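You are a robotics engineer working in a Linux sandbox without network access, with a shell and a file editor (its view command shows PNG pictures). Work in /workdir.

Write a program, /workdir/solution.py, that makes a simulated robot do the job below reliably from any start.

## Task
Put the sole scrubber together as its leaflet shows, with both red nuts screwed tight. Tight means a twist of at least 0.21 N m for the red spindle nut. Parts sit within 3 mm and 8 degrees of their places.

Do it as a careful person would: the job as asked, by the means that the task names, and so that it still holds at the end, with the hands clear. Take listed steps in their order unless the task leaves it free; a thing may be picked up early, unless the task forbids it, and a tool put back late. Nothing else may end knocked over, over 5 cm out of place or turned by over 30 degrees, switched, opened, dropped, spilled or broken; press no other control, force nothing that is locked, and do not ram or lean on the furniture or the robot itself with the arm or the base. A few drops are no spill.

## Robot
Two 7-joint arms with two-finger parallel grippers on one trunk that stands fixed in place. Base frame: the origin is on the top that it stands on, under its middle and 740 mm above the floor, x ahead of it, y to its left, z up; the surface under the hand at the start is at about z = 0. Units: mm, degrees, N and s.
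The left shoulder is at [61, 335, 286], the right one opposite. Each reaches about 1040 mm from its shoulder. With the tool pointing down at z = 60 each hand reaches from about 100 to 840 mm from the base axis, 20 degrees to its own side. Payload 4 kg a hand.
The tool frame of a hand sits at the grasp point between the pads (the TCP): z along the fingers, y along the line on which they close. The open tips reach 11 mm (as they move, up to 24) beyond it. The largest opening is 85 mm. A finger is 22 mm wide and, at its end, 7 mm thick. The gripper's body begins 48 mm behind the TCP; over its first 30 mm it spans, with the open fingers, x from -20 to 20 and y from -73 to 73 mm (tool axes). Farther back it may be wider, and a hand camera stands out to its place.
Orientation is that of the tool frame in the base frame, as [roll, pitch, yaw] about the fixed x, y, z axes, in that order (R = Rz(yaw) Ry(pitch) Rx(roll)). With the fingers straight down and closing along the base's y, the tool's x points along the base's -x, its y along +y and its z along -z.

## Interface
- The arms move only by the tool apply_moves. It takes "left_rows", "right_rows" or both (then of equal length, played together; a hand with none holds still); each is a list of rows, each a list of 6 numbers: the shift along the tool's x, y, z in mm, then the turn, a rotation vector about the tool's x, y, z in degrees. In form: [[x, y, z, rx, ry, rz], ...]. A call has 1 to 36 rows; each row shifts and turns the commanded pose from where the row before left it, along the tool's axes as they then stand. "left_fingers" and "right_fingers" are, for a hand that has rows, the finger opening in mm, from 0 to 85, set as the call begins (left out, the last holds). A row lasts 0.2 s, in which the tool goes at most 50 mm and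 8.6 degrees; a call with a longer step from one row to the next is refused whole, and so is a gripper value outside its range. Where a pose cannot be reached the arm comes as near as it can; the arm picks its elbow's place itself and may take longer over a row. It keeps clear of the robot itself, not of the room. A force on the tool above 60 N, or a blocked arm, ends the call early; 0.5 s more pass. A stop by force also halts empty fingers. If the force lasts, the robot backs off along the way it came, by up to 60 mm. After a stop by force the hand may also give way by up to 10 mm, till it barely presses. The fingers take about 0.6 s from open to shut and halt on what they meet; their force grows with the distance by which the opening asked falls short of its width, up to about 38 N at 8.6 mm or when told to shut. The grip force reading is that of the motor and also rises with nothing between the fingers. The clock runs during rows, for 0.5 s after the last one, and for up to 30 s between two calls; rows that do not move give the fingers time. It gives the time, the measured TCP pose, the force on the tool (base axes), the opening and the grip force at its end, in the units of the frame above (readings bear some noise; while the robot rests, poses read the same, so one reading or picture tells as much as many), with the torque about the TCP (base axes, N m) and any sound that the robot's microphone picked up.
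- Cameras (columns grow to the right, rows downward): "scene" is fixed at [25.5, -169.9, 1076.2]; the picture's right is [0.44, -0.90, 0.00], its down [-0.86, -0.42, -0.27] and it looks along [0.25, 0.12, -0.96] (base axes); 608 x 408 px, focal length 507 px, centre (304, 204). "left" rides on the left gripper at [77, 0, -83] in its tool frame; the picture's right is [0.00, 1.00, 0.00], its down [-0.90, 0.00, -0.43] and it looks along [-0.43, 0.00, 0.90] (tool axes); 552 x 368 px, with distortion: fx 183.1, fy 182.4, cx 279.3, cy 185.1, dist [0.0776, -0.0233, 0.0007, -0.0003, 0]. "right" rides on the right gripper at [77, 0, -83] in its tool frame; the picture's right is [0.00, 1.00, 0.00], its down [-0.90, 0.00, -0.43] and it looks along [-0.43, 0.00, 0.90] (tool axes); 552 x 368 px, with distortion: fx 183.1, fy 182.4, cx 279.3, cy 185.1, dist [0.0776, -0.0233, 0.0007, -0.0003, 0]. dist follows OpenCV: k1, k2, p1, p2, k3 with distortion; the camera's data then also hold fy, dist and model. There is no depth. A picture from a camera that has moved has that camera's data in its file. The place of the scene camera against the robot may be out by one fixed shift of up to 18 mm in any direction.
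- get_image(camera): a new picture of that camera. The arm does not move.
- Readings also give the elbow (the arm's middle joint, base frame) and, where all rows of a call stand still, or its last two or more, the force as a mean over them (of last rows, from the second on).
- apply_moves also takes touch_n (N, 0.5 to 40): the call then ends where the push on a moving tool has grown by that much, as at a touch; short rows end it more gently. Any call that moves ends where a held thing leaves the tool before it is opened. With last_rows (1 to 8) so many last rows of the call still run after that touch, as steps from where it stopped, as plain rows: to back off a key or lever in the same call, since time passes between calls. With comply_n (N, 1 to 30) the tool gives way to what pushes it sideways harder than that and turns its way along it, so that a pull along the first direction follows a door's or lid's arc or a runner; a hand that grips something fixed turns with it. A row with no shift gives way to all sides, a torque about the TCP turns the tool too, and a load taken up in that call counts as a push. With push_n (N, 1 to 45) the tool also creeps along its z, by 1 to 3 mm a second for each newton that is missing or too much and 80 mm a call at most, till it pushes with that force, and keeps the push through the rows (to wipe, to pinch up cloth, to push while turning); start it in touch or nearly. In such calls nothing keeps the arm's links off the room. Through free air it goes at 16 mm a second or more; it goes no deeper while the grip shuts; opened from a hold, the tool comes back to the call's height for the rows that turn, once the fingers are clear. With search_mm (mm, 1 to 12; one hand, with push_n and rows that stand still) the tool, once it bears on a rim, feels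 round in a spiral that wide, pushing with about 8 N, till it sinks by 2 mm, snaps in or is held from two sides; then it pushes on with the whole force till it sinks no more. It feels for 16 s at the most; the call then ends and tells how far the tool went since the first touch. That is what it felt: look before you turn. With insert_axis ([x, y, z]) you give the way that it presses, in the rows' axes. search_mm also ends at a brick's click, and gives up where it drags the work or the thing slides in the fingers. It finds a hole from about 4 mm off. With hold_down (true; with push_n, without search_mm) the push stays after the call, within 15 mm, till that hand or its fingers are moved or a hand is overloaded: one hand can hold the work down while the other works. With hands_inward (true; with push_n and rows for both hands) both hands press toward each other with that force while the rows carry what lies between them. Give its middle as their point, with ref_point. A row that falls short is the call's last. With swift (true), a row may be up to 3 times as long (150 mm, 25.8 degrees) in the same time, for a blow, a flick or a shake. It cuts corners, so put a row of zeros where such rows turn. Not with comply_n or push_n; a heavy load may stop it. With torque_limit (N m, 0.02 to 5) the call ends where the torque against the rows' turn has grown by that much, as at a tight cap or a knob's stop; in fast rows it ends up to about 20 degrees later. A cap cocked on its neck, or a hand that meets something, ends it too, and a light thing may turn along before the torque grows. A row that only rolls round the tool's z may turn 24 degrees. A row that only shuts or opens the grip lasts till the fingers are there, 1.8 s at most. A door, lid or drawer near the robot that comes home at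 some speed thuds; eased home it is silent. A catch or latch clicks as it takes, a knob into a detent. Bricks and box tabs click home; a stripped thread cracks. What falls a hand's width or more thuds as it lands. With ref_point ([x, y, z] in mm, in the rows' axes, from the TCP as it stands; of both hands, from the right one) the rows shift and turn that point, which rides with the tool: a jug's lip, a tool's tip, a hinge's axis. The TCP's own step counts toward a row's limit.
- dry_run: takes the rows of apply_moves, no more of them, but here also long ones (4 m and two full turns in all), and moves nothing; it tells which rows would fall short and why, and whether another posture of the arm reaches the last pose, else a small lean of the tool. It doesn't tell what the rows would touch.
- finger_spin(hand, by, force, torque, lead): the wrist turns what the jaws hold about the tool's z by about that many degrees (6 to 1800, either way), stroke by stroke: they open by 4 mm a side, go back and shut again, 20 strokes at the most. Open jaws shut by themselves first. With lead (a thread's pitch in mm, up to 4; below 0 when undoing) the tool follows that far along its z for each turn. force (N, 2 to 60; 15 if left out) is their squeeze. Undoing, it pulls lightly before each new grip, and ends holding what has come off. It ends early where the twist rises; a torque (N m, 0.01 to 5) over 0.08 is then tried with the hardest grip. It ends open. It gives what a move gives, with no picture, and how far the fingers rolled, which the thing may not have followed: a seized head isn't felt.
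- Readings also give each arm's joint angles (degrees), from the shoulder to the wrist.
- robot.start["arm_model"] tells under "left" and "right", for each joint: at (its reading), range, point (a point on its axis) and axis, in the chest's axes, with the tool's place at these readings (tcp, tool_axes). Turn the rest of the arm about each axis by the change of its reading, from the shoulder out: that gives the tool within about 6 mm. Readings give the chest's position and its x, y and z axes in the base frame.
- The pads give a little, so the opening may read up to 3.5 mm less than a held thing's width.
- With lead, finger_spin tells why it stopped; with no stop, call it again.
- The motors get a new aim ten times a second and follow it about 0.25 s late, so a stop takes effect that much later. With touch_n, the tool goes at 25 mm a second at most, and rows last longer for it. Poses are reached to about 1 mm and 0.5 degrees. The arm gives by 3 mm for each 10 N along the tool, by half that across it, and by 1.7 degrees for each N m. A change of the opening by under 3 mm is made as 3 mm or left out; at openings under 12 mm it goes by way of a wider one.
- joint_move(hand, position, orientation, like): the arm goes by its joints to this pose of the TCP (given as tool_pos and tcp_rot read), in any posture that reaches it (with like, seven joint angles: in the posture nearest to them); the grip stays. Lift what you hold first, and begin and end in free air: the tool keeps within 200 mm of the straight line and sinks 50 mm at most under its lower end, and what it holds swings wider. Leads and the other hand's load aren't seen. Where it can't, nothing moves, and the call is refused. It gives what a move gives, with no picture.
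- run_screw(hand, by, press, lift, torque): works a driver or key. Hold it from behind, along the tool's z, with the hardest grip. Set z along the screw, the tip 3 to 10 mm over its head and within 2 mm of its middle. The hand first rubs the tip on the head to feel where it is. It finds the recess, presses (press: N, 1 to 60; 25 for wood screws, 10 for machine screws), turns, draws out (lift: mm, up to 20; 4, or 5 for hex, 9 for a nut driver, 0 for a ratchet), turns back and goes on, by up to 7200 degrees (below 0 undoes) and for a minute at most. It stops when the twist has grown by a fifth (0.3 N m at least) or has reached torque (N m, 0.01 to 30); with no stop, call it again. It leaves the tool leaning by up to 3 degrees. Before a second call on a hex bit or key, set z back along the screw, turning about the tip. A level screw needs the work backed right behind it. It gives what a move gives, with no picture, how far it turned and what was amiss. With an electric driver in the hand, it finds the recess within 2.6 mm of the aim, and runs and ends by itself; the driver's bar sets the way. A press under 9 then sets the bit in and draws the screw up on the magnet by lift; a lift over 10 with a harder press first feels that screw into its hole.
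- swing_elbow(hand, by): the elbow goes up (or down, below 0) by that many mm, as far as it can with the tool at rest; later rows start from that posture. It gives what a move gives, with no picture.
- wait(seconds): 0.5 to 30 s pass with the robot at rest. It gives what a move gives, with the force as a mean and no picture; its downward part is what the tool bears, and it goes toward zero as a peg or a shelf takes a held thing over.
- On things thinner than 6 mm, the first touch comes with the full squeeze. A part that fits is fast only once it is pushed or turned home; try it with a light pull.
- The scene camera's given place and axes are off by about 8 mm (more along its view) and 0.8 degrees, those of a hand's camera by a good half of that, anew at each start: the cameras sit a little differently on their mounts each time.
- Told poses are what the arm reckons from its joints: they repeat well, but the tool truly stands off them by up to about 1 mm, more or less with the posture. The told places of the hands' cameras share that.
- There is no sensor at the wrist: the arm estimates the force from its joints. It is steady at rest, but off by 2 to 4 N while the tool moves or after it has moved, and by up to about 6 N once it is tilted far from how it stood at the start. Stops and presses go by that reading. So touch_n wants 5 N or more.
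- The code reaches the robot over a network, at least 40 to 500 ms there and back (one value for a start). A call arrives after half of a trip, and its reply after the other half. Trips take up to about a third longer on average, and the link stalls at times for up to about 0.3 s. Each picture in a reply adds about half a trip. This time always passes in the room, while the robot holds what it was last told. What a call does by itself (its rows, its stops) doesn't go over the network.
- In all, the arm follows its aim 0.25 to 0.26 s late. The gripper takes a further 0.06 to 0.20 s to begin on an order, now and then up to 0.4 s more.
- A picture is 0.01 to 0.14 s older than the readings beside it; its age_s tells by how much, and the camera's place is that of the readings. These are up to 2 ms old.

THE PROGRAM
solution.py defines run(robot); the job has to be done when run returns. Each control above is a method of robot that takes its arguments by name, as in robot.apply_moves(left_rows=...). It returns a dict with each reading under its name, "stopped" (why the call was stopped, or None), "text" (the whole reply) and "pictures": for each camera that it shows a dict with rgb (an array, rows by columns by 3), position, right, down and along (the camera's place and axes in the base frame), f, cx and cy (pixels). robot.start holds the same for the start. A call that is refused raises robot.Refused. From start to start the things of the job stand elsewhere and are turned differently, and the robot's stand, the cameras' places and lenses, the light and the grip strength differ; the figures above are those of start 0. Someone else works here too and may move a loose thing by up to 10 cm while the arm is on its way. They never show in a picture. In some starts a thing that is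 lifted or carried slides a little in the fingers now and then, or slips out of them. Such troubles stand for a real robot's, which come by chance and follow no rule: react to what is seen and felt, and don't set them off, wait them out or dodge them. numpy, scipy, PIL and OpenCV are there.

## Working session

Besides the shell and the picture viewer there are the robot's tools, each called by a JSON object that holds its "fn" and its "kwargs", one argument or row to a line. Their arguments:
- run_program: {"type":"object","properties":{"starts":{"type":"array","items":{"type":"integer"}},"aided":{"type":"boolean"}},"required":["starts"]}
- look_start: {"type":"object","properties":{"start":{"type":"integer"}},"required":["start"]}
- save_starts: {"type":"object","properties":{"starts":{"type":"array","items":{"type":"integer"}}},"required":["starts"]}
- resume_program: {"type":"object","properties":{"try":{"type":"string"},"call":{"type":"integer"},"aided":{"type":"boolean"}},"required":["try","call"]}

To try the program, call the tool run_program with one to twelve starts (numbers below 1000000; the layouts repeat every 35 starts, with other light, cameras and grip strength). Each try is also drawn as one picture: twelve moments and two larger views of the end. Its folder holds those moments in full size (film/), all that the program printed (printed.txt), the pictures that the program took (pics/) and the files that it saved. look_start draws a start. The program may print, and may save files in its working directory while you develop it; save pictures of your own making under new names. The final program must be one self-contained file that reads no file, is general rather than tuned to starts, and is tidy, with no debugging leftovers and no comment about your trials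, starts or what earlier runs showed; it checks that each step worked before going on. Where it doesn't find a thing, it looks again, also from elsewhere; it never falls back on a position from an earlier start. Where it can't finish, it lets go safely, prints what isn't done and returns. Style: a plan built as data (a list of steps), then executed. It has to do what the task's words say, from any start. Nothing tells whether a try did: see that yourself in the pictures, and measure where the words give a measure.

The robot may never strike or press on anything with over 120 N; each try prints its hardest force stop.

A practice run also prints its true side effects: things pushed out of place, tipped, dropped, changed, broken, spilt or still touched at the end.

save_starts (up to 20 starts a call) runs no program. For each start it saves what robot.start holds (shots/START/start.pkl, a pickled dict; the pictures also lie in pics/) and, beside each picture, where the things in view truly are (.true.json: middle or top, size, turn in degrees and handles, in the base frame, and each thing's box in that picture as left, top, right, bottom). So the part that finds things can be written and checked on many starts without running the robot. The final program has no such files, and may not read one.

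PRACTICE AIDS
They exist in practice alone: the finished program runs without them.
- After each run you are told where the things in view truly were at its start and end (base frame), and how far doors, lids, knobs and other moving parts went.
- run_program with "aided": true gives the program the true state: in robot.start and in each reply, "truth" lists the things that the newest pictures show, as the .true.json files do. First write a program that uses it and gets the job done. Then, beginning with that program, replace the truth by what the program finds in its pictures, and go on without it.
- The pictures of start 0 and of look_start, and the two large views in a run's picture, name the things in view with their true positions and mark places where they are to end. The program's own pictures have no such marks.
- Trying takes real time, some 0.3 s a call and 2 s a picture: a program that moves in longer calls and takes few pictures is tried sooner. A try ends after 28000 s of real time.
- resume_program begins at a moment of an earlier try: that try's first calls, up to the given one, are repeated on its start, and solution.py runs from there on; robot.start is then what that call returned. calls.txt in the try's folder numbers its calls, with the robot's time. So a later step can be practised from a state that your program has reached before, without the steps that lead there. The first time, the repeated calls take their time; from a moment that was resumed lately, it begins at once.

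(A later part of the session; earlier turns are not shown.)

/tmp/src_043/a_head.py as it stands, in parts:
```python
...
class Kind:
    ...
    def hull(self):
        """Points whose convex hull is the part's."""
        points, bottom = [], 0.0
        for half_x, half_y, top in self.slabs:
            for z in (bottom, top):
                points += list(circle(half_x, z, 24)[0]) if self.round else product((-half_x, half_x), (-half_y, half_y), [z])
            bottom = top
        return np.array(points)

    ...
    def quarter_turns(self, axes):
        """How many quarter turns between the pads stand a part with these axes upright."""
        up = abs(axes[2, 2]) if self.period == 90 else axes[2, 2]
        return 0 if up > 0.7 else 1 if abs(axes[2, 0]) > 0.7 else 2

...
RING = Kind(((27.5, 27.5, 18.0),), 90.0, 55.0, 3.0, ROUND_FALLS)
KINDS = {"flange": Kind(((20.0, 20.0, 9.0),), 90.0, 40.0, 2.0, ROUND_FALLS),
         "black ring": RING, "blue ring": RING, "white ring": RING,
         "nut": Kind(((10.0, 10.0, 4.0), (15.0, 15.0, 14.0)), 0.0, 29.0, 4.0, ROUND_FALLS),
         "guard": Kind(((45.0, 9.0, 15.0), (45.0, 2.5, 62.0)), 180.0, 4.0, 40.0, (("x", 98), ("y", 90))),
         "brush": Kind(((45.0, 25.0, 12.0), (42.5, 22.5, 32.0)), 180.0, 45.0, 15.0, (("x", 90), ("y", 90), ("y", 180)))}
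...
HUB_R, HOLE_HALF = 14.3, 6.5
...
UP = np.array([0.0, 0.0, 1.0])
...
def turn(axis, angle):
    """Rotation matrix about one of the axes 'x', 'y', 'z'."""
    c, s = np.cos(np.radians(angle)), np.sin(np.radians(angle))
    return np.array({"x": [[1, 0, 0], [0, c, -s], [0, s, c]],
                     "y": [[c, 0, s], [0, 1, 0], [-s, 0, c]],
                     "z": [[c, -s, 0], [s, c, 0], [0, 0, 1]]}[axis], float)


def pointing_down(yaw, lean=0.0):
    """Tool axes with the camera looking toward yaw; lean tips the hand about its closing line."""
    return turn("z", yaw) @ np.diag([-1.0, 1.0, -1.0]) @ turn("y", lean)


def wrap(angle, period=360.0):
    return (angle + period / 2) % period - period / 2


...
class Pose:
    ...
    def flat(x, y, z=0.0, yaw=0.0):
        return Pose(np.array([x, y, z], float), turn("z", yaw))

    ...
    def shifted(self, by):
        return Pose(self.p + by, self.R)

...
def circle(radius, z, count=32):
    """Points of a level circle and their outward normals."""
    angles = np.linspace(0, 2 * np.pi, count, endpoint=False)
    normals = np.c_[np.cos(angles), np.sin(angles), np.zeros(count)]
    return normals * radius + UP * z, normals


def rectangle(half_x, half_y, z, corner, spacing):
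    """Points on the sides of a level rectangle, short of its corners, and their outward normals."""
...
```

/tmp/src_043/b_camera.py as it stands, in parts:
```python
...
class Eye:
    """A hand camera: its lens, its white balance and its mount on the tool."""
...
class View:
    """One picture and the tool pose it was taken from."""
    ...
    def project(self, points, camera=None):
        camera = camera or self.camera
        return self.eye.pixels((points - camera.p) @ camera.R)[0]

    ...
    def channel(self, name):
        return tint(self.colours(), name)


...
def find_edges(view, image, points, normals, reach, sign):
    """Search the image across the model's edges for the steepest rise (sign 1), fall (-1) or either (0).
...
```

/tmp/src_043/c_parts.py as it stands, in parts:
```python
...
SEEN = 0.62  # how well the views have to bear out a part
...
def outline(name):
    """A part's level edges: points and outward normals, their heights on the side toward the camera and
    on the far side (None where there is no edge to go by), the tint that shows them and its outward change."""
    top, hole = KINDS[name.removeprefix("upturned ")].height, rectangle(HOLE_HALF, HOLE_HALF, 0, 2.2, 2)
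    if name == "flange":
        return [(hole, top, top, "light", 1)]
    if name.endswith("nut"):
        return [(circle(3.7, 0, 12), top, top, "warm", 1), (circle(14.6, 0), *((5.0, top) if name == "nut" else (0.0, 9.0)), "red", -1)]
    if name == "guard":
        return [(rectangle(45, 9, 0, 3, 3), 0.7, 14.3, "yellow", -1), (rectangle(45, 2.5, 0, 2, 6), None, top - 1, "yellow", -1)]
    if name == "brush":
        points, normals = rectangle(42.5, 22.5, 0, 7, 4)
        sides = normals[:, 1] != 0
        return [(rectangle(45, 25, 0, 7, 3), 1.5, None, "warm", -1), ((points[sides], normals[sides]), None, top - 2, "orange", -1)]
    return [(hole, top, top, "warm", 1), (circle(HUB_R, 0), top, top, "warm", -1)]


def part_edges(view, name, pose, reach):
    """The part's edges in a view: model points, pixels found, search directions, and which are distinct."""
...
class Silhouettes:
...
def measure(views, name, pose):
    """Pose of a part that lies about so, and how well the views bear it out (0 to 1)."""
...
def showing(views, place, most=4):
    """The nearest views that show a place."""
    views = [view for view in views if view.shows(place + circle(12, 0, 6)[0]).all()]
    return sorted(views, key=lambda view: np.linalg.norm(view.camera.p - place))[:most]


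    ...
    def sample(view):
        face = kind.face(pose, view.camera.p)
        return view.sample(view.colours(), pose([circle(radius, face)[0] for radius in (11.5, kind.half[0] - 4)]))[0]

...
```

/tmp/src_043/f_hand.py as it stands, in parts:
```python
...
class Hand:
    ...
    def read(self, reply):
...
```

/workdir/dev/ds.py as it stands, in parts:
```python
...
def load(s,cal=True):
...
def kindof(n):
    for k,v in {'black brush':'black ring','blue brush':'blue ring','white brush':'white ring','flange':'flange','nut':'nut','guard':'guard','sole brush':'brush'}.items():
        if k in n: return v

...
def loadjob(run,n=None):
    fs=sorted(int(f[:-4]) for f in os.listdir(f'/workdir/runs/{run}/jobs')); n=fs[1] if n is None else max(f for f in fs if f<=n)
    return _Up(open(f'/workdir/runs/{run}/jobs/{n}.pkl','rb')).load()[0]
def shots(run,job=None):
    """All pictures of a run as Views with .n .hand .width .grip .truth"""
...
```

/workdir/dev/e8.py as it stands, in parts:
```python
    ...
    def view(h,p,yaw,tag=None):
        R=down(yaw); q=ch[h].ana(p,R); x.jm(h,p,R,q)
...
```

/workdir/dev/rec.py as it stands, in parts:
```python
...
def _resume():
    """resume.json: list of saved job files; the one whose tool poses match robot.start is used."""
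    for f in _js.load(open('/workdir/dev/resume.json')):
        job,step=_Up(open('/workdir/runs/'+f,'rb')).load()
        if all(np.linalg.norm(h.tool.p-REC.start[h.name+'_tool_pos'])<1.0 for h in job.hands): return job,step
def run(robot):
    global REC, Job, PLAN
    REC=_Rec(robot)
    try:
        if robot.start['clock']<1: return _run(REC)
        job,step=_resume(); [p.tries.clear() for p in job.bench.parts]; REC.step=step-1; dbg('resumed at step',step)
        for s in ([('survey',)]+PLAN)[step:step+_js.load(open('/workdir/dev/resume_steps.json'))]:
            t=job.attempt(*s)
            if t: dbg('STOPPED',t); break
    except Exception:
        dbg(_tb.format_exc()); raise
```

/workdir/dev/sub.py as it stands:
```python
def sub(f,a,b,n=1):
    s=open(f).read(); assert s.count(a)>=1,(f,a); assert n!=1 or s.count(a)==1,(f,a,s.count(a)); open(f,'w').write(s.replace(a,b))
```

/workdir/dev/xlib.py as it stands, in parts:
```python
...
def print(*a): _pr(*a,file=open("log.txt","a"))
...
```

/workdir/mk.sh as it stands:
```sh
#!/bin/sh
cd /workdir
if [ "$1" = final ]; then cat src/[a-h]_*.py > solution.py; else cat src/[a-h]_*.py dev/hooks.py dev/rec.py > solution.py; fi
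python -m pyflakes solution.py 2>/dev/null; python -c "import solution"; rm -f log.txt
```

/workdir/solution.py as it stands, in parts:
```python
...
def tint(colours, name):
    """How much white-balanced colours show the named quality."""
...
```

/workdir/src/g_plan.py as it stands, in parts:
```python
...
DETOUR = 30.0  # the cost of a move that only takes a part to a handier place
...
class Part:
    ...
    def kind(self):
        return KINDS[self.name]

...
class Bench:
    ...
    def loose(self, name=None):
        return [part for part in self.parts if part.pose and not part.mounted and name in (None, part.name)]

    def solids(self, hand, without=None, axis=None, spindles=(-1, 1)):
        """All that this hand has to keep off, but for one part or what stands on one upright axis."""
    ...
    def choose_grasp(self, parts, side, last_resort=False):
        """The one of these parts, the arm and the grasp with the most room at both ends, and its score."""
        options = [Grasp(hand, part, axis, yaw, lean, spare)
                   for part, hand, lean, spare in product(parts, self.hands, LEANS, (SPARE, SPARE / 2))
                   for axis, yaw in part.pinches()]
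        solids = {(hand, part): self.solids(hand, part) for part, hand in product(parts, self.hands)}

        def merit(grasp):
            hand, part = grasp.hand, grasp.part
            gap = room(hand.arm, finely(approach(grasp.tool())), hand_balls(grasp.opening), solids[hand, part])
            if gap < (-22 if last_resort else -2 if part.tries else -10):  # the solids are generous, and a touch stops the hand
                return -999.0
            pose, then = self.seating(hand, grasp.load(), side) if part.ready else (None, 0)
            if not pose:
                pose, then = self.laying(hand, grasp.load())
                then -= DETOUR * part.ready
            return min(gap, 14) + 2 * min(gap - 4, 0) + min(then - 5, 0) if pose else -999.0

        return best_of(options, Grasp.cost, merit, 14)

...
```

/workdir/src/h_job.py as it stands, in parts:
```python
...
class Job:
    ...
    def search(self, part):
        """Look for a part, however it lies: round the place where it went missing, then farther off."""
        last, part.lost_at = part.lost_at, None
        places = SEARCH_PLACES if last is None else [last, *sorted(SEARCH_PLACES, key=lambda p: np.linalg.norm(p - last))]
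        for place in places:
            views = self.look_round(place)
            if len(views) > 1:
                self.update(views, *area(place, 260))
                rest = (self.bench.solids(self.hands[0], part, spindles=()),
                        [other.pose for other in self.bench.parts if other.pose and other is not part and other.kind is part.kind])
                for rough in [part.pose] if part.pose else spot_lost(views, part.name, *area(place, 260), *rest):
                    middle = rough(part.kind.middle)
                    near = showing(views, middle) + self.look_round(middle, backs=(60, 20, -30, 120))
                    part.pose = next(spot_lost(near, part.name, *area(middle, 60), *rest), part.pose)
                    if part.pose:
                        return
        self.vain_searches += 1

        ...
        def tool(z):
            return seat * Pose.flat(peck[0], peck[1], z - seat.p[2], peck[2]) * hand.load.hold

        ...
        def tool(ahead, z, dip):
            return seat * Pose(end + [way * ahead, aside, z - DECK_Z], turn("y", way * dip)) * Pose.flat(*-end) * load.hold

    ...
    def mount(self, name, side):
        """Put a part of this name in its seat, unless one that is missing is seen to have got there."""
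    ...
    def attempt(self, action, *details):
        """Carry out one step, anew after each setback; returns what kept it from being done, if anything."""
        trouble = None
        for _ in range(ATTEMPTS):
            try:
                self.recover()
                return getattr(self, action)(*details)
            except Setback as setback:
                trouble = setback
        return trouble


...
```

```bash
cd /workdir; python dev/calls.py 043_start82 150 160 black | cut -c1-280; cat > /tmp/bl.py <<'E'
exec(open('/workdir/dev/ds.py').read())
ims=[]
for run,n in (('043_start80',215),('043_start81',184)):
    job,V=shots(run); j=loadjob(run,n-1)
    for v in [v for v in V if n-6<=v.n<=n]:
        part=min(j.bench.loose('black ring'),key=lambda p:np.linalg.norm(p.pose.p-v.tool.p))
        pose,sup=measure([v],'black ring',part.pose)
        print(run,v.n,v.width,v.tool.p,part.pose.p,pose.p,sup,len(showing([v],part.pose(RING.middle))))
        c=v.project(part.pose(RING.middle)[None])[0].astype(int)
        im=cv2.copyMakeBorder(v.rgb,60,60,60,60,0)[c[1]:c[1]+120,c[0]:c[0]+120]
        ims.append(cv2.resize(im,None,fx=3,fy=3,interpolation=cv2.INTER_CUBIC))
cv2.imwrite('/tmp/o.png',np.hstack(ims)[...,::-1])
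E
python /tmp/bl.py
```

```text
150 t=348.0 joint r   p [428.7 187.9 362.9] r [169. -22.  81.] w 71.1 g 0.1 F [-1.4  0.8  0.2] q [54. 27. -1. 66.  1. 62. 24.]  [([226.0, 199.0, 9.0], -111.0, 0)]
151 t=350.2 joint r   p [226.3 197.8 173.1] r [180.   0.  75.] w 71.1 g 0.0 F [-0.8  1.6  0.3] q [71. 40. -2. 75.  2. 66.  2.]  [([226.0, 199.0, 9.0], -111.0, 0)]
152 dry_run every row is in reach
153 t=351.7 apply r 1 {'right_fingers': 85.0} p [226.6 197.9 173.5] r [-180.    0.   75.] w 85.1 g 0.2 F [-0.9  1.5  0.2]   [([226.0, 199.0, 9.0], -111.0, 0)]
154 image right [([226.0, 199.0, 9.0], -111.0, 0)]
155 t=356.7 apply r 3 {'touch_n': 12, 'right_fingers': 71.0} p [226.1 198.3  97.9] r [-180.    0.   75.] w 71.1 g 0.0 F [ 0.6 -0.1  0.9]   [([226.0, 199.0, 9.0], -111.0, 0)]
156 t=358.5 apply r 1 {'touch_n': 12, 'right_fingers': 71.0} p [226.1 198.2  72.6] r [-180.    0.   75.] w 71.1 g 0.0 F [ 0.5 -0.7  0.3]   [([226.0, 199.0, 9.0], -111.0, 0)]
157 image right [([226.0, 199.0, 9.0], -111.0, 0)]
158 t=363.0 apply r 11 {'touch_n': 8} p [227.2 199.5  33. ] r [180.  -0.  75.] w 71.1 g 0.0 F [-1.8  0.1  2. ]  stopped in row 11 (right hand): the force on the tool changed by as mu [([281.0, 196.0, 9.0], -105.0, 0)]
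159 t=365.4 apply r 2 {'touch_n': 20} p [227.  198.9  72.6] r [180.  -0.  75.] w 71.1 g 0.0 F [-1.2  0.1  0.4]   [([282.0, 195.0, 9.0], -105.0, 0)]
160 t=367.2 apply r 1 {'touch_n': 20} p [226.2 199.   97.5] r [180.  -0.  75.] w 71.1 g 0.1 F [-0.9 -0.1 -0.6]   [([282.0, 195.0, 9.0], -105.0, 0)]
043_start80 212 85.1 [ 611.7 -300.8  173.8] [ 624.01 -275.84    0.  ] [ 623.52 -275.22    0.  ] 0.8461538461538461 1
043_start80 215 71.1 [ 628.9 -283.1   73.9] [ 624.01 -275.84    0.  ] [ 623.24 -275.91    0.  ] 0.6153846153846154 1
043_start81 184 85.2 [150.7 -64.8 173.4] [150.8 -64.7   0. ] [150.71 -64.14   0.  ] 0.6153846153846154 1
```

View /tmp/o.png

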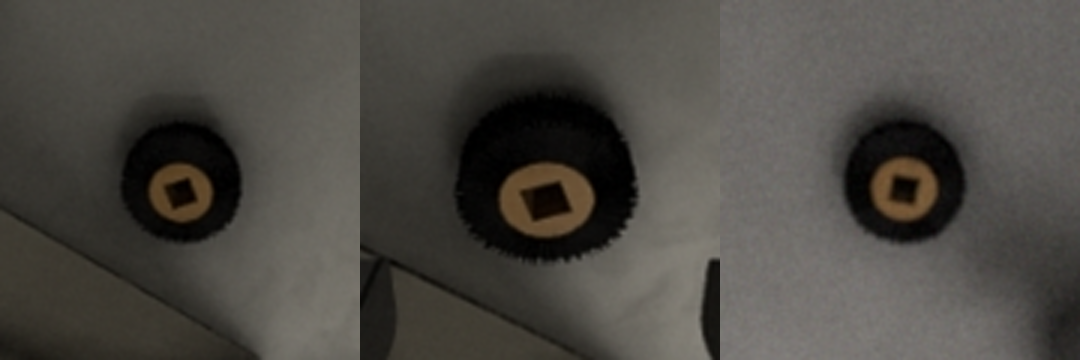

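```bash
cd /workdir; cat > /tmp/bl2.py <<'E'
exec(open('/workdir/dev/ds.py').read())
for run,n in (('043_start80',215),('043_start81',184)):
    job,V=shots(run); j=loadjob(run,n-1)
    for v in [v for v in V if n-6<=v.n<=n]:
        part=min(j.bench.loose('black ring'),key=lambda p:np.linalg.norm(p.pose.p-v.tool.p))
        pose,sup=measure([v],'black ring',part.pose)
        pts,found,across,distinct=part_edges(v,'black ring',pose,1.5)
        print(run,v.n,pose.yaw,part.pose.yaw,sup,v.eye.white)
        print(((v.project(pose(pts))-found)*across).sum(1)); print(distinct*1)
        for (p,nn),*_ in outline('black ring'):
            print(find_edges(v,v.channel('warm'),pose(p+UP*18),nn@pose.R.T,1.5,_[-1])[2])
E
python /tmp/bl2.py
```

```text
043_start80 212 -37.14673697466138 -36.3622725538155 0.8461538461538461 [97. 93. 85.]
[ 1.23  1.09  1.39 -0.01  0.61  0.53  0.86 -0.18  0.99  0.91 -0.1   1.75 -0.43  1.16  1.07  0.9   0.93  0.79  0.81  0.49 -0.2  -0.16 -0.49  0.14 -0.34 -0.49 -0.37  0.74  0.07 -0.94 -0.02  0.47 -0.58
 -0.48 -0.57 -1.01 -0.29  0.39 -0.14  0.12  0.3  -0.68 -1.1  -1.05 -0.77 -0.65 -0.59 -0.05 -0.1   0.68  0.32 -0.19]
[1 1 1 1 1 1 1 1 1 1 1 1 1 1 1 1 1 1 1 1 1 1 1 1 1 1 1 1 1 1 1 1 1 1 1 1 1 1 1 1 1 1 1 1 1 1 1 1 1 1 1 1]
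[0.17 0.21 0.15 0.11 0.07 0.14 0.13 0.1  0.16 0.13 0.06 0.08 0.09 0.09 0.14 0.11 0.14 0.14 0.19 0.19]
[0.14 0.16 0.16 0.15 0.16 0.15 0.12 0.13 0.13 0.12 0.13 0.12 0.13 0.16 0.12 0.14 0.12 0.12 0.13 0.13 0.14 0.14 0.15 0.16 0.18 0.17 0.14 0.14 0.14 0.14 0.14 0.15]
043_start80 215 -36.89728540649266 -36.3622725538155 0.6153846153846154 [97. 93. 85.]
[ 1.55  1.01  1.24  1.75  0.96  0.88  0.68  1.15  1.19  1.03  0.92  1.3  -0.15  1.36  0.95  1.52  1.19  1.2   1.48  1.64 -0.45 -0.56 -0.76 -0.79 -0.86 -0.5   0.43 -0.26  0.27 -0.8   0.34 -0.38  0.23
 -1.21 -1.14 -0.73 -0.78  0.47 -0.3   1.15 -0.3  -0.45 -0.74 -0.67 -0.44 -0.28 -0.44  0.8  -0.05 -0.13  0.04  0.03]
[1 1 1 1 1 1 1 1 1 1 1 1 1 1 1 1 1 1 1 1 1 1 1 1 1 1 1 1 1 1 1 1 1 1 1 1 1 1 1 1 1 1 1 1 1 1 1 1 1 1 1 1]
[0.17 0.14 0.14 0.1  0.07 0.09 0.1  0.09 0.08 0.12 0.07 0.08 0.08 0.09 0.11 0.12 0.11 0.15 0.15 0.12]
[0.14 0.14 0.14 0.16 0.17 0.14 0.13 0.14 0.13 0.13 0.13 0.12 0.12 0.13 0.13 0.11 0.11 0.12 0.13 0.11 0.12 0.14 0.15 0.18 0.16 0.18 0.11 0.12 0.11 0.12 0.13 0.12]
043_start81 184 3.4672129484285468 3.1411363873557474 0.6153846153846154 [105. 100.  96.]
[ 0.99  0.73  1.07  0.45  0.26  1.54 -0.26  1.35  1.38  0.98  1.06  0.45  0.41 -0.28  1.26  0.49  1.75  1.26  1.22  1.32 -1.16 -1.54 -0.71 -0.19 -0.5  -0.33  0.14  0.2  -0.21  1.02 -0.94 -0.19 -0.77
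 -1.07 -0.65 -0.24 -0.57 -0.68 -0.67  0.23  0.06 -0.5  -1.21  0.1  -0.91  0.05 -0.48 -1.25  0.21 -0.36 -0.02 -1.21]
[1 1 1 1 1 1 1 1 1 1 1 1 1 1 1 1 1 1 1 1 1 1 1 1 1 1 1 1 1 1 1 1 1 1 1 1 1 1 1 1 1 1 1 1 1 1 1 1 1 1 1 1]
[0.12 0.15 0.15 0.13 0.08 0.1  0.1  0.11 0.15 0.11 0.09 0.12 0.11 0.11 0.09 0.11 0.11 0.16 0.15 0.11]
[0.13 0.13 0.15 0.15 0.16 0.15 0.15 0.17 0.16 0.14 0.13 0.15 0.14 0.13 0.14 0.16 0.14 0.16 0.14 0.16 0.15 0.16 0.14 0.13 0.13 0.17 0.15 0.14 0.15 0.15 0.15 0.15]
```

```bash
cd /workdir; cat > /tmp/bl3.py <<'E'
exec(open('/workdir/dev/ds.py').read())
data=[]
for d in sorted(glob.glob('/workdir/runs/043_*')):
    run=os.path.basename(d); job,V=shots(run)
    for v in V:
        if v.tool.p[2]>240 or v.n<60: continue
        for t in v.truth:
            k=kindof(t['name'])
            if KINDS[k].period==90 and t['foot_top_z'][0]<1 and t['tilt']%180==0 and np.hypot(*(v.tool.p-t['centre'])[:2])<70 and v.width>60 and showing([v],np.array(t['centre'])):
                data.append((run,v.n,k,t['centre'],t['yaw'],dict(v.eye.__dict__,mount=v.eye.mount.__dict__),v.rgb,v.tool.__dict__))
pickle.dump(data,open('/tmp/hover.pkl','wb')); print(len(data))
E
python /tmp/bl3.py; cat > /tmp/bl4.py <<'E'
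exec(open('/workdir/dev/ds.py').read())
data=pickle.load(open('/tmp/hover.pkl','rb'))
res={}
rng=np.random.default_rng(0)
for run,n,k,c,yaw,e,rgb,tool in data:
    eye=Eye.__new__(Eye); eye.__dict__=dict(e); eye.mount=Pose(**e['mount']); v=View(eye,rgb,Pose(**tool))
    p=Pose.flat(c[0]+rng.normal(),c[1]+rng.normal(),0,yaw)
    pose,sup=measure([v],k,p)
    neg=[measure([v],k,p.shifted(s))[1] for s in circle(1,0,3)[0]*np.array([[18],[30],[60]])]
    res.setdefault(k,[]).append((sup,np.hypot(*(pose.p-c)[:2]),abs(wrap(pose.yaw-yaw,90)),*neg))
for k,r in res.items():
    r=np.array(r); print(k,len(r),'sup',np.percentile(r[:,0],[0,5,25,50]),'err',np.percentile(r[:,1],[50,95,100]),'yaw',np.percentile(r[:,2],[50,95,100]),'neg',r[:,3:].max(0),(r[:,3:]>SEEN).sum(0))
E
python /tmp/bl4.py
```

```text
300
flange 89 sup [1. 1. 1. 1.] err [0.59 1.7  2.17] yaw [0.41 1.49 3.07] neg [0.65 0.5  0.55] [1 0 0]
white ring 58 sup [0.75 0.8  0.88 0.92] err [0.59 1.18 1.26] yaw [0.34 1.21 2.4 ] neg [0.21 0.17 0.06] [0 0 0]
black ring 84 sup [0.62 0.77 0.88 0.96] err [0.65 1.48 2.01] yaw [0.45 1.6  2.46] neg [0.21 0.19 0.08] [0 0 0]
blue ring 69 sup [0.77 0.81 0.9  0.94] err [0.46 1.5  1.78] yaw [0.45 1.48 1.94] neg [0.37 0.35 0.19] [0 0 0]
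```

```bash
cd /workdir; cat > /tmp/e2.py <<'E'
exec(open('dev/sub.py').read())
sub('src/c_parts.py','''    top, hole = KINDS[name.removeprefix("upturned ")].height, rectangle(HOLE_HALF, HOLE_HALF, 0, 2.2, 2)
    if name == "flange":
        return [(hole, top, top, "light", 1)]
''','''    top = KINDS[name.removeprefix("upturned ")].height
    if name == "flange":
        return [(rectangle(HOLE_HALF, HOLE_HALF, 0, 2.2, 2), top, top, "light", 1)]
''')
sub('src/c_parts.py','''    return [(hole, top, top, "warm", 1), (circle(HUB_R, 0), top, top, "warm", -1)]
''','''    hole = rectangle(HOLE_HALF - 0.6, HOLE_HALF - 0.6, 0, 1.6, 2)  # the hub's colour bleeds into it
    return [(hole, top, top, "warm", 1), (circle(HUB_R, 0), top, top, "warm", -1)]
''')
E
python /tmp/e2.py; python /tmp/bl4.py; sed -i 's/circle(HUB_R, 0), top, top, "warm"/circle(HUB_R + 0.2, 0), top, top, "warm"/' src/c_parts.py;  python /tmp/bl4.py
```

```text
flange 89 sup [1. 1. 1. 1.] err [0.59 1.7  2.17] yaw [0.41 1.49 3.07] neg [0.65 0.5  0.55] [1 0 0]
white ring 58 sup [0.79 0.9  0.96 0.98] err [0.58 1.15 1.4 ] yaw [0.35 1.15 2.39] neg [0.19 0.17 0.04] [0 0 0]
black ring 84 sup [0.83 0.92 0.96 0.98] err [0.64 1.5  2.05] yaw [0.46 1.55 2.43] neg [0.23 0.21 0.08] [0 0 0]
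blue ring 69 sup [0.9  0.94 0.96 0.98] err [0.49 1.45 1.84] yaw [0.43 1.58 1.89] neg [0.37 0.33 0.21] [0 0 0]
flange 89 sup [1. 1. 1. 1.] err [0.59 1.7  2.17] yaw [0.41 1.49 3.07] neg [0.65 0.5  0.55] [1 0 0]
white ring 58 sup [0.81 0.84 0.91 0.94] err [0.61 1.14 1.29] yaw [0.34 1.17 2.38] neg [0.21 0.17 0.02] [0 0 0]
black ring 84 sup [0.85 0.92 0.96 0.98] err [0.65 1.49 2.02] yaw [0.46 1.49 2.43] neg [0.23 0.21 0.08] [0 0 0]
blue ring 69 sup [0.92 0.92 0.96 0.98] err [0.5  1.4  1.83] yaw [0.42 1.48 1.86] neg [0.37 0.33 0.21] [0 0 0]
```

```bash
cd /workdir; sed -i 's/circle(HUB_R + 0.2, 0), top, top, "warm"/circle(HUB_R, 0), top, top, "warm"/' src/c_parts.py; ./mk.sh
```

```text
(no output)
```

{"fn": "resume_program", "kwargs": {
  "try": "043_start88",
  "call": 305,
  "aided": true
}}

```text
start 88: the program ran to its end; ended at 742 s after 31 calls; force stops 0; side effects: none; picture: runs/044_start88/film.png
truly, at the start (base frame, mm): black brush ring middle [274.0, 168.0, 9.0], turned 36.0 degrees; blue brush ring middle [373.0, 263.0, 9.0], turned -64.0 degrees; white brush ring middle [619.0, 219.0, 9.0], turned -47.0 degrees; flange middle [228.0, -37.0, 5.0], turned -25.0 degrees; flange middle [169.0, 165.0, 5.0], turned -112.0 degrees; splash guard middle [144.0, 242.0, 31.0], turned -63.0 degrees; black brush ring middle [415.0, -321.0, 9.0], turned 46.0 degrees; blue brush ring middle [572.0, -430.0, 9.0], turned 21.0 degrees; white brush ring middle [318.0, -269.0, 9.0], turned 124.0 degrees; flange middle [218.0, -257.0, 5.0], turned 64.0 degrees; flange middle [379.0, -462.0, 5.0], turned -96.0 degrees; splash guard middle [195.0, -452.0, 31.0], turned 82.0 degrees; flat sole brush middle [126.0, -220.0, 16.0], turned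 174.0 degrees; red spindle nut middle [143.0, 28.0, 7.0], turned -123.0 degrees; red spindle nut middle [214.0, -384.0, 7.0], turned 158.0 degrees; scrubber leaflet middle [582.0, -70.0, 133.0], turned -90.0 degrees
truly, at the end (base frame, mm): black brush ring middle [378.0, -150.0, 74.0], turned 0.0 degrees; blue brush ring middle [378.0, 10.0, 92.0], turned -90.0 degrees; white brush ring middle [619.0, 219.0, 9.0], turned -47.0 degrees; flange middle [378.0, 10.0, 106.0], turned -180.0 degrees; splash guard middle [144.0, 242.0, 31.0], turned -63.0 degrees; black brush ring middle [378.0, 10.0, 74.0], turned 90.0 degrees; blue brush ring middle [378.0, -150.0, 92.0], turned 90.0 degrees; white brush ring middle [378.0, -150.0, 110.0], turned -180.0 degrees; flange middle [379.0, -462.0, 5.0], turned -96.0 degrees; splash guard middle [195.0, -452.0, 31.0], turned 82.0 degrees; flat sole brush middle [378.0, -70.0, 66.0], turned 90.0 degrees; red spindle nut middle [143.0, 28.0, 7.0], turned -123.0 degrees; red spindle nut middle [214.0, -384.0, 7.0], turned 158.0 degrees; scrubber leaflet middle [582.0, -70.0, 133.0], turned -90.0 degrees; worn stud middle [362.0, 370.0, 133.0], turned -90.0 degrees; worn stud middle [310.0, 370.0, 133.0], turned -90.0 degrees
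```

```bash
cd /workdir; cat runs/044_start88/log.txt | head; python - <<'E'
exec(open('/workdir/dev/sub.py').read())
sub('dev/rec.py',"job,step=_resume(); ","job,step=_resume(); step=_js.load(open('/workdir/dev/resume_at.json')) or step; ")
E
echo 9 > dev/resume_at.json; ./mk.sh
```

```text
resumed at step 11
== #0 t=676.0 mount flange 1
pick right [169. 165.   0.] up [0. 0. 1.] axis None yaw 260 lean 0 spare 16.0 gap 26.0
  held #16 [169.12 166.52] -21.8 w 39.1 in tool [ 0.66  0.   25.6 ] truth ([169.0, 165.0, 5.0], -112.0, 0)
  in: calls 5 foot 101.0 slid 0.1 seat [378.3   10.83 101.  ] -90 truth ([378.0, 10.0, 106.0], -180.0, 0)
```

{"fn": "resume_program", "kwargs": {
  "try": "043_start88",
  "call": 305,
  "aided": true
}}

```text
start 88: the program ran to its end; ended at 775 s after 33 calls; force stops 0; side effects: none; picture: runs/045_start88/film.png
truly, at the start (base frame, mm): black brush ring middle [274.0, 168.0, 9.0], turned 36.0 degrees; blue brush ring middle [373.0, 263.0, 9.0], turned -64.0 degrees; white brush ring middle [619.0, 219.0, 9.0], turned -47.0 degrees; flange middle [228.0, -37.0, 5.0], turned -25.0 degrees; flange middle [169.0, 165.0, 5.0], turned -112.0 degrees; splash guard middle [144.0, 242.0, 31.0], turned -63.0 degrees; black brush ring middle [415.0, -321.0, 9.0], turned 46.0 degrees; blue brush ring middle [572.0, -430.0, 9.0], turned 21.0 degrees; white brush ring middle [318.0, -269.0, 9.0], turned 124.0 degrees; flange middle [218.0, -257.0, 5.0], turned 64.0 degrees; flange middle [379.0, -462.0, 5.0], turned -96.0 degrees; splash guard middle [195.0, -452.0, 31.0], turned 82.0 degrees; flat sole brush middle [126.0, -220.0, 16.0], turned 174.0 degrees; red spindle nut middle [143.0, 28.0, 7.0], turned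 -123.0 degrees; red spindle nut middle [214.0, -384.0, 7.0], turned 158.0 degrees; scrubber leaflet middle [582.0, -70.0, 133.0], turned -90.0 degrees
truly, at the end (base frame, mm): black brush ring middle [378.0, -150.0, 74.0], turned 0.0 degrees; blue brush ring middle [378.0, 10.0, 92.0], turned -90.0 degrees; white brush ring middle [378.0, 10.0, 110.0], turned 91.0 degrees; flange middle [169.0, 165.0, 5.0], turned -112.0 degrees; splash guard middle [144.0, 242.0, 31.0], turned -63.0 degrees; black brush ring middle [378.0, 10.0, 74.0], turned 90.0 degrees; blue brush ring middle [378.0, -150.0, 92.0], turned 90.0 degrees; white brush ring middle [378.0, -150.0, 110.0], turned -180.0 degrees; flange middle [379.0, -462.0, 5.0], turned -96.0 degrees; splash guard middle [195.0, -452.0, 31.0], turned 82.0 degrees; flat sole brush middle [378.0, -70.0, 66.0], turned 90.0 degrees; red spindle nut middle [143.0, 28.0, 7.0], turned -123.0 degrees; red spindle nut middle [214.0, -384.0, 7.0], turned 158.0 degrees; scrubber leaflet middle [582.0, -70.0, 133.0], turned -90.0 degrees; worn stud middle [362.0, 370.0, 133.0], turned -90.0 degrees; worn stud middle [310.0, 370.0, 133.0], turned -90.0 degrees
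```

```bash
cd /workdir; cat runs/045_start88/log.txt | head; echo 0 > dev/resume_at.json; awk 'length>130' src/*.py | wc -l; awk '{print length}' src/*.py | sort -n | tail -5
```

```text
resumed at step 9
== #0 t=676.0 mount white ring 1
#0 DRAG white ring [620.18 218.4    9.  ] None
pick left [620. 218.   0.] up [0. 0. 1.] axis None yaw 25 lean 0 spare 16.0 gap -12.4
  slant [-50.   0. 160.]
  route 2
  held #13 [619.74 218.73] 42.1 w 54.7 in tool [ 0.27  0.   23.9 ] truth ([619.0, 219.0, 9.0], -47.0, 0)
  slant [-50.   0. 198.]
  route 2
  in: calls 5 foot 101.1 slid -0.1 seat [378.45   9.06 101.  ] -180 truth ([378.0, 10.0, 110.0], 91.0, 0)
6
132
132
133
135
136
```

```bash
cd /workdir; awk 'length>124 {print FILENAME": "FNR": "$0}' src/*.py; cat mk.sh; for f in src/*.py; do echo $f; head -c 60 $f | head -2; tail -c 30 $f | od -c | tail -3; done
```

```text
src/a_head.py: 69:                 points += list(circle(half_x, z, 24)[0]) if self.round else product((-half_x, half_x), (-half_y, half_y), [z])
src/c_parts.py: 77:         return [(circle(3.7, 0, 12), top, top, "warm", 1), (circle(14.6, 0), *((5.0, top) if name == "nut" else (0.0, 9.0)), "red", -1)]
src/c_parts.py: 79:         return [(rectangle(45, 9, 0, 3, 3), 0.7, 14.3, "yellow", -1), (rectangle(45, 2.5, 0, 2, 6), None, top - 1, "yellow", -1)]
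src/c_parts.py: 83:         return [(rectangle(45, 25, 0, 7, 3), 1.5, None, "warm", -1), ((points[sides], normals[sides]), None, top - 2, "orange", -1)]
src/c_parts.py: 159:             shade, grey = tint(smooth, "light") / tint(face, "light"), 0.3 - np.abs(tint(face, "blue")) - np.abs(tint(face, "green"))
src/c_parts.py: 216:         pieces = [rectangle(45, 25, 6, 8, 10), rectangle(42, 22, 24, 8, 10), (face, 0 * face - UP), (face + UP * 30, 0 * face + UP)]
src/c_parts.py: 221:             total += (view.sample(view.channel("light"), pose(points)[None])[0][0] - 0.3) @ (facing * np.sign(12 - points[:, 2]))
src/c_parts.py: 225:         """Places off the solids at which the views agree on a mark that no part in a known pose accounts for, best first."""
src/g_plan.py: 258:                     options.append((pose, 0.05 * (worth.max() - worth[index]) + DETOUR * (part.kind.quarter_turns(rest) == turns > 0)))
src/g_plan.py: 282:             if gap < (-22 if last_resort else -2 if part.tries else -10):  # the solids are generous, and a touch stops the hand
src/g_plan.py: 293:         """The arm, the pose of its shut fingers on top of a part, and the shift that best takes it into the open; or None."""
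src/h_job.py: 80:                                      pointing_down(housing.yaw + side * yaw)) for ahead, aside, z, yaw in ROUND_THE_HOUSING])
src/h_job.py: 87:             options = [Pose(turn("z", quarter + yaw) @ [-back, 0, z] + place * [1, 1, 0], pointing_down(quarter + yaw, lean))
src/h_job.py: 146:                         [other.pose for other in self.bench.parts if other.pose and other is not part and other.kind is part.kind])
#!/bin/sh
cd /workdir
if [ "$1" = final ]; then cat src/[a-h]_*.py > solution.py; else cat src/[a-h]_*.py dev/hooks.py dev/rec.py > solution.py; fi
python -m pyflakes solution.py 2>/dev/null; python -c "import solution"; rm -f log.txt
src/a_head.py
"""Put the sole scrubber together as its leaflet shows.

0000000   (   p   o   i   n   t   s   )   ,       n   p   .   a   r   r
0000020   a   y   (   n   o   r   m   a   l   s   )  \n  \n  \n
0000036
src/b_camera.py
# ----------------------------------------------------------0000000   )  \n                   r   e   t   u   r   n       h   o   u
0000020   s   i   n   g   ,       e   r   r   o   r  \n  \n  \n
0000036
src/c_parts.py
# ----------------------------------------------------------0000000   )   :  \n                                                    
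0000020               y   i   e   l   d       p   o   s   e  \n
0000036
src/d_arm.py
# ----------------------------------------------------------0000000   l   f   .   h   a   n   d       *       a   x   e   s   [   :
0000020   ,       2   ]   ,       a   x   e   s   )  \n  \n  \n
0000036
src/e_map.py
# ----------------------------------------------------------0000000   :   ,       2   ]       <       9   ]   )   [   :   ,       :
0000020   2   ]   ,       i   n   s   i   d   e   )  \n  \n  \n
0000036
src/f_hand.py
# ----------------------------------------------------------0000000       n   u   t   "   )  \n                                   r
0000020   e   t   u   r   n       b   o   r   n   e  \n  \n  \n
0000036
src/g_plan.py
# ----------------------------------------------------------0000000   h   e       a   r   m   "   )  \n                            
0000020       r   e   t   u   r   n       w   a   y  \n  \n  \n
0000036
src/h_job.py
# ----------------------------------------------------------0000000                                                                
0000020   h   a   n   d   .   u   n   l   o   a   d   (   )  \n
0000036
```

```bash
cd /workdir; printf '\n\n' >> src/c_parts.py; cat > /tmp/e3.py <<'E'
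exec(open('dev/sub.py').read())
sub('src/a_head.py','''            for z in (bottom, top):
                points += list(circle(half_x, z, 24)[0]) if self.round else product((-half_x, half_x), (-half_y, half_y), [z])
''','''            for z in (bottom, top):
                corners = product((-half_x, half_x), (-half_y, half_y), [z])
                points.extend(circle(half_x, z, 24)[0] if self.round else corners)
''')
sub('src/c_parts.py','''        return [(circle(3.7, 0, 12), top, top, "warm", 1), (circle(14.6, 0), *((5.0, top) if name == "nut" else (0.0, 9.0)), "red", -1)]
''','''        near, far = (5.0, top) if name == "nut" else (0.0, 9.0)
        return [(circle(3.7, 0, 12), top, top, "warm", 1), (circle(14.6, 0), near, far, "red", -1)]
''')
sub('src/c_parts.py','''"yellow", -1), (rectangle(45, 2.5''','''"yellow", -1),
                (rectangle(45, 2.5''')
sub('src/c_parts.py','''"warm", -1), ((points[sides]''','''"warm", -1),
                ((points[sides]''')
sub('src/c_parts.py','''            shade, grey = tint(smooth, "light") / tint(face, "light"), 0.3 - np.abs(tint(face, "blue")) - np.abs(tint(face, "green"))
''','''            shade = tint(smooth, "light") / tint(face, "light")
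            grey = 0.3 - np.abs(tint(face, "blue")) - np.abs(tint(face, "green"))
''')
sub('src/c_parts.py','''rectangle(42, 22, 24, 8, 10), (face, 0 * face - UP),''','''rectangle(42, 22, 24, 8, 10),
                  (face, 0 * face - UP),''')
sub('src/c_parts.py','''            total += (view.sample(view.channel("light"), pose(points)[None])[0][0] - 0.3) @ (facing * np.sign(12 - points[:, 2]))
''','''            light = view.sample(view.channel("light"), pose(points)[None])[0][0]
            total += (light - 0.3) @ (facing * np.sign(12 - points[:, 2]))
''')
sub('src/c_parts.py','Places off the solids at which the views agree on a mark that no part in a known pose accounts for, best first.','Places off the solids where the views agree on a mark that no known pose accounts for, best first.')
sub('src/g_plan.py','''                    options.append((pose, 0.05 * (worth.max() - worth[index]) + DETOUR * (part.kind.quarter_turns(rest) == turns > 0)))
''','''                    no_nearer = part.kind.quarter_turns(rest) == turns > 0
                    options.append((pose, 0.05 * (worth.max() - worth[index]) + DETOUR * no_nearer))
''')
sub('src/g_plan.py','''            if gap < (-22 if last_resort else -2 if part.tries else -10):  # the solids are generous, and a touch stops the hand
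''','''            if gap < (-22 if last_resort else -2 if part.tries else -10):
''')
sub('src/g_plan.py','''        """The one of these parts, the arm and the grasp with the most room at both ends, and its score."""
''','''        """The one of these parts, the arm and the grasp with the most room at both ends, and its score.

        The solids are generous and a touch stops the hand, so a grasp that overlaps them a little is worth a try.
        """
''')
sub('src/g_plan.py','The arm, the pose of its shut fingers on top of a part, and the shift that best takes it into the open; or None.','The arm, the pose of its shut fingers on a part, and the shift that takes it into the open; or None.')
sub('src/h_job.py','''                                     pointing_down(housing.yaw + side * yaw)) for ahead,''','''                                     pointing_down(housing.yaw + side * yaw))
                                for ahead,''')
sub('src/h_job.py','''            options = [Pose(turn("z", quarter + yaw) @ [-back, 0, z] + place * [1, 1, 0], pointing_down(quarter + yaw, lean))
''','''            options = [Pose(Pose.flat(*place[:2], z, quarter + yaw)([-back, 0, 0]), pointing_down(quarter + yaw, lean))
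''')
sub('src/h_job.py','''                rest = (self.bench.solids(self.hands[0], part, spindles=()),
                        [other.pose for other in self.bench.parts if other.pose and other is not part and other.kind is part.kind])
''','''                alike = [other for other in self.bench.parts if other.pose and other is not part and other.kind is part.kind]
                rest = self.bench.solids(self.hands[0], part, spindles=()), [other.pose for other in alike]
''')
sub('src/h_job.py','''            except Setback as setback:
                trouble = setback
''','''            except (Setback, ValueError, cv2.error) as setback:  # the last two come of pictures that show too little
                trouble = setback
''')
E
python /tmp/e3.py; ./mk.sh final; awk 'length>124 {print FILENAME": "FNR": "length}' src/*.py; cat > /tmp/unused.py <<'E'
import ast,collections
src=open('/workdir/solution.py').read(); t=ast.parse(src)
uses=collections.Counter()
for n in ast.walk(t):
    if isinstance(n,ast.Name) and isinstance(n.ctx,ast.Load): uses[n.id]+=1
    if isinstance(n,ast.Attribute) and isinstance(n.ctx,ast.Load): uses[n.attr]+=1
for n in ast.walk(t):
    if isinstance(n,(ast.FunctionDef,ast.ClassDef)) and not uses[n.name] and not n.name.startswith('__'): print('def',n.name)
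    if isinstance(n,ast.Attribute) and isinstance(n.ctx,ast.Store) and not uses[n.attr]: print('attr',n.attr)
    if isinstance(n,ast.alias) and not uses[n.asname or n.name]: print('import',n.name)
for n in t.body:
    if isinstance(n,ast.Assign):
        for x in ast.walk(n):
            if isinstance(x,ast.Name) and isinstance(x.ctx,ast.Store) and not uses[x.id]: print('const',x.id)
for f in ast.walk(t):
    if isinstance(f,ast.FunctionDef):
        loads={x.id for x in ast.walk(f) if isinstance(x,ast.Name) and isinstance(x.ctx,ast.Load)}
        for x in ast.walk(f):
            if isinstance(x,ast.Name) and isinstance(x.ctx,ast.Store) and x.id not in loads and x.id!='_': print('local',f.name,x.id)
            if isinstance(x,ast.arg) and x.arg not in loads and x.arg not in('self',): print('arg',f.name,x.arg)
E
python /tmp/unused.py; grep -n "open(\|pickle\|dbg\|truth" solution.py
```

```text
src/h_job.py: 146: 125
def run
def survey
def tighten
```

```bash
cd /workdir; python - <<'E'
exec(open('dev/sub.py').read())
sub('src/h_job.py','''                alike = [other for other in self.bench.parts if other.pose and other is not part and other.kind is part.kind]
                rest = self.bench.solids(self.hands[0], part, spindles=()), [other.pose for other in alike]
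''','''                alike = [other for other in self.bench.parts if other is not part and other.kind is part.kind]
                rest = self.bench.solids(self.hands[0], part, spindles=()), [other.pose for other in alike if other.pose]
''')
E
./mk.sh final; cp solution.py /tmp/final_v1.py; cp -r src /tmp/src_v1; md5sum solution.py
```

```text
52ce556627e96c3cfdf425886639ff99  solution.py
```

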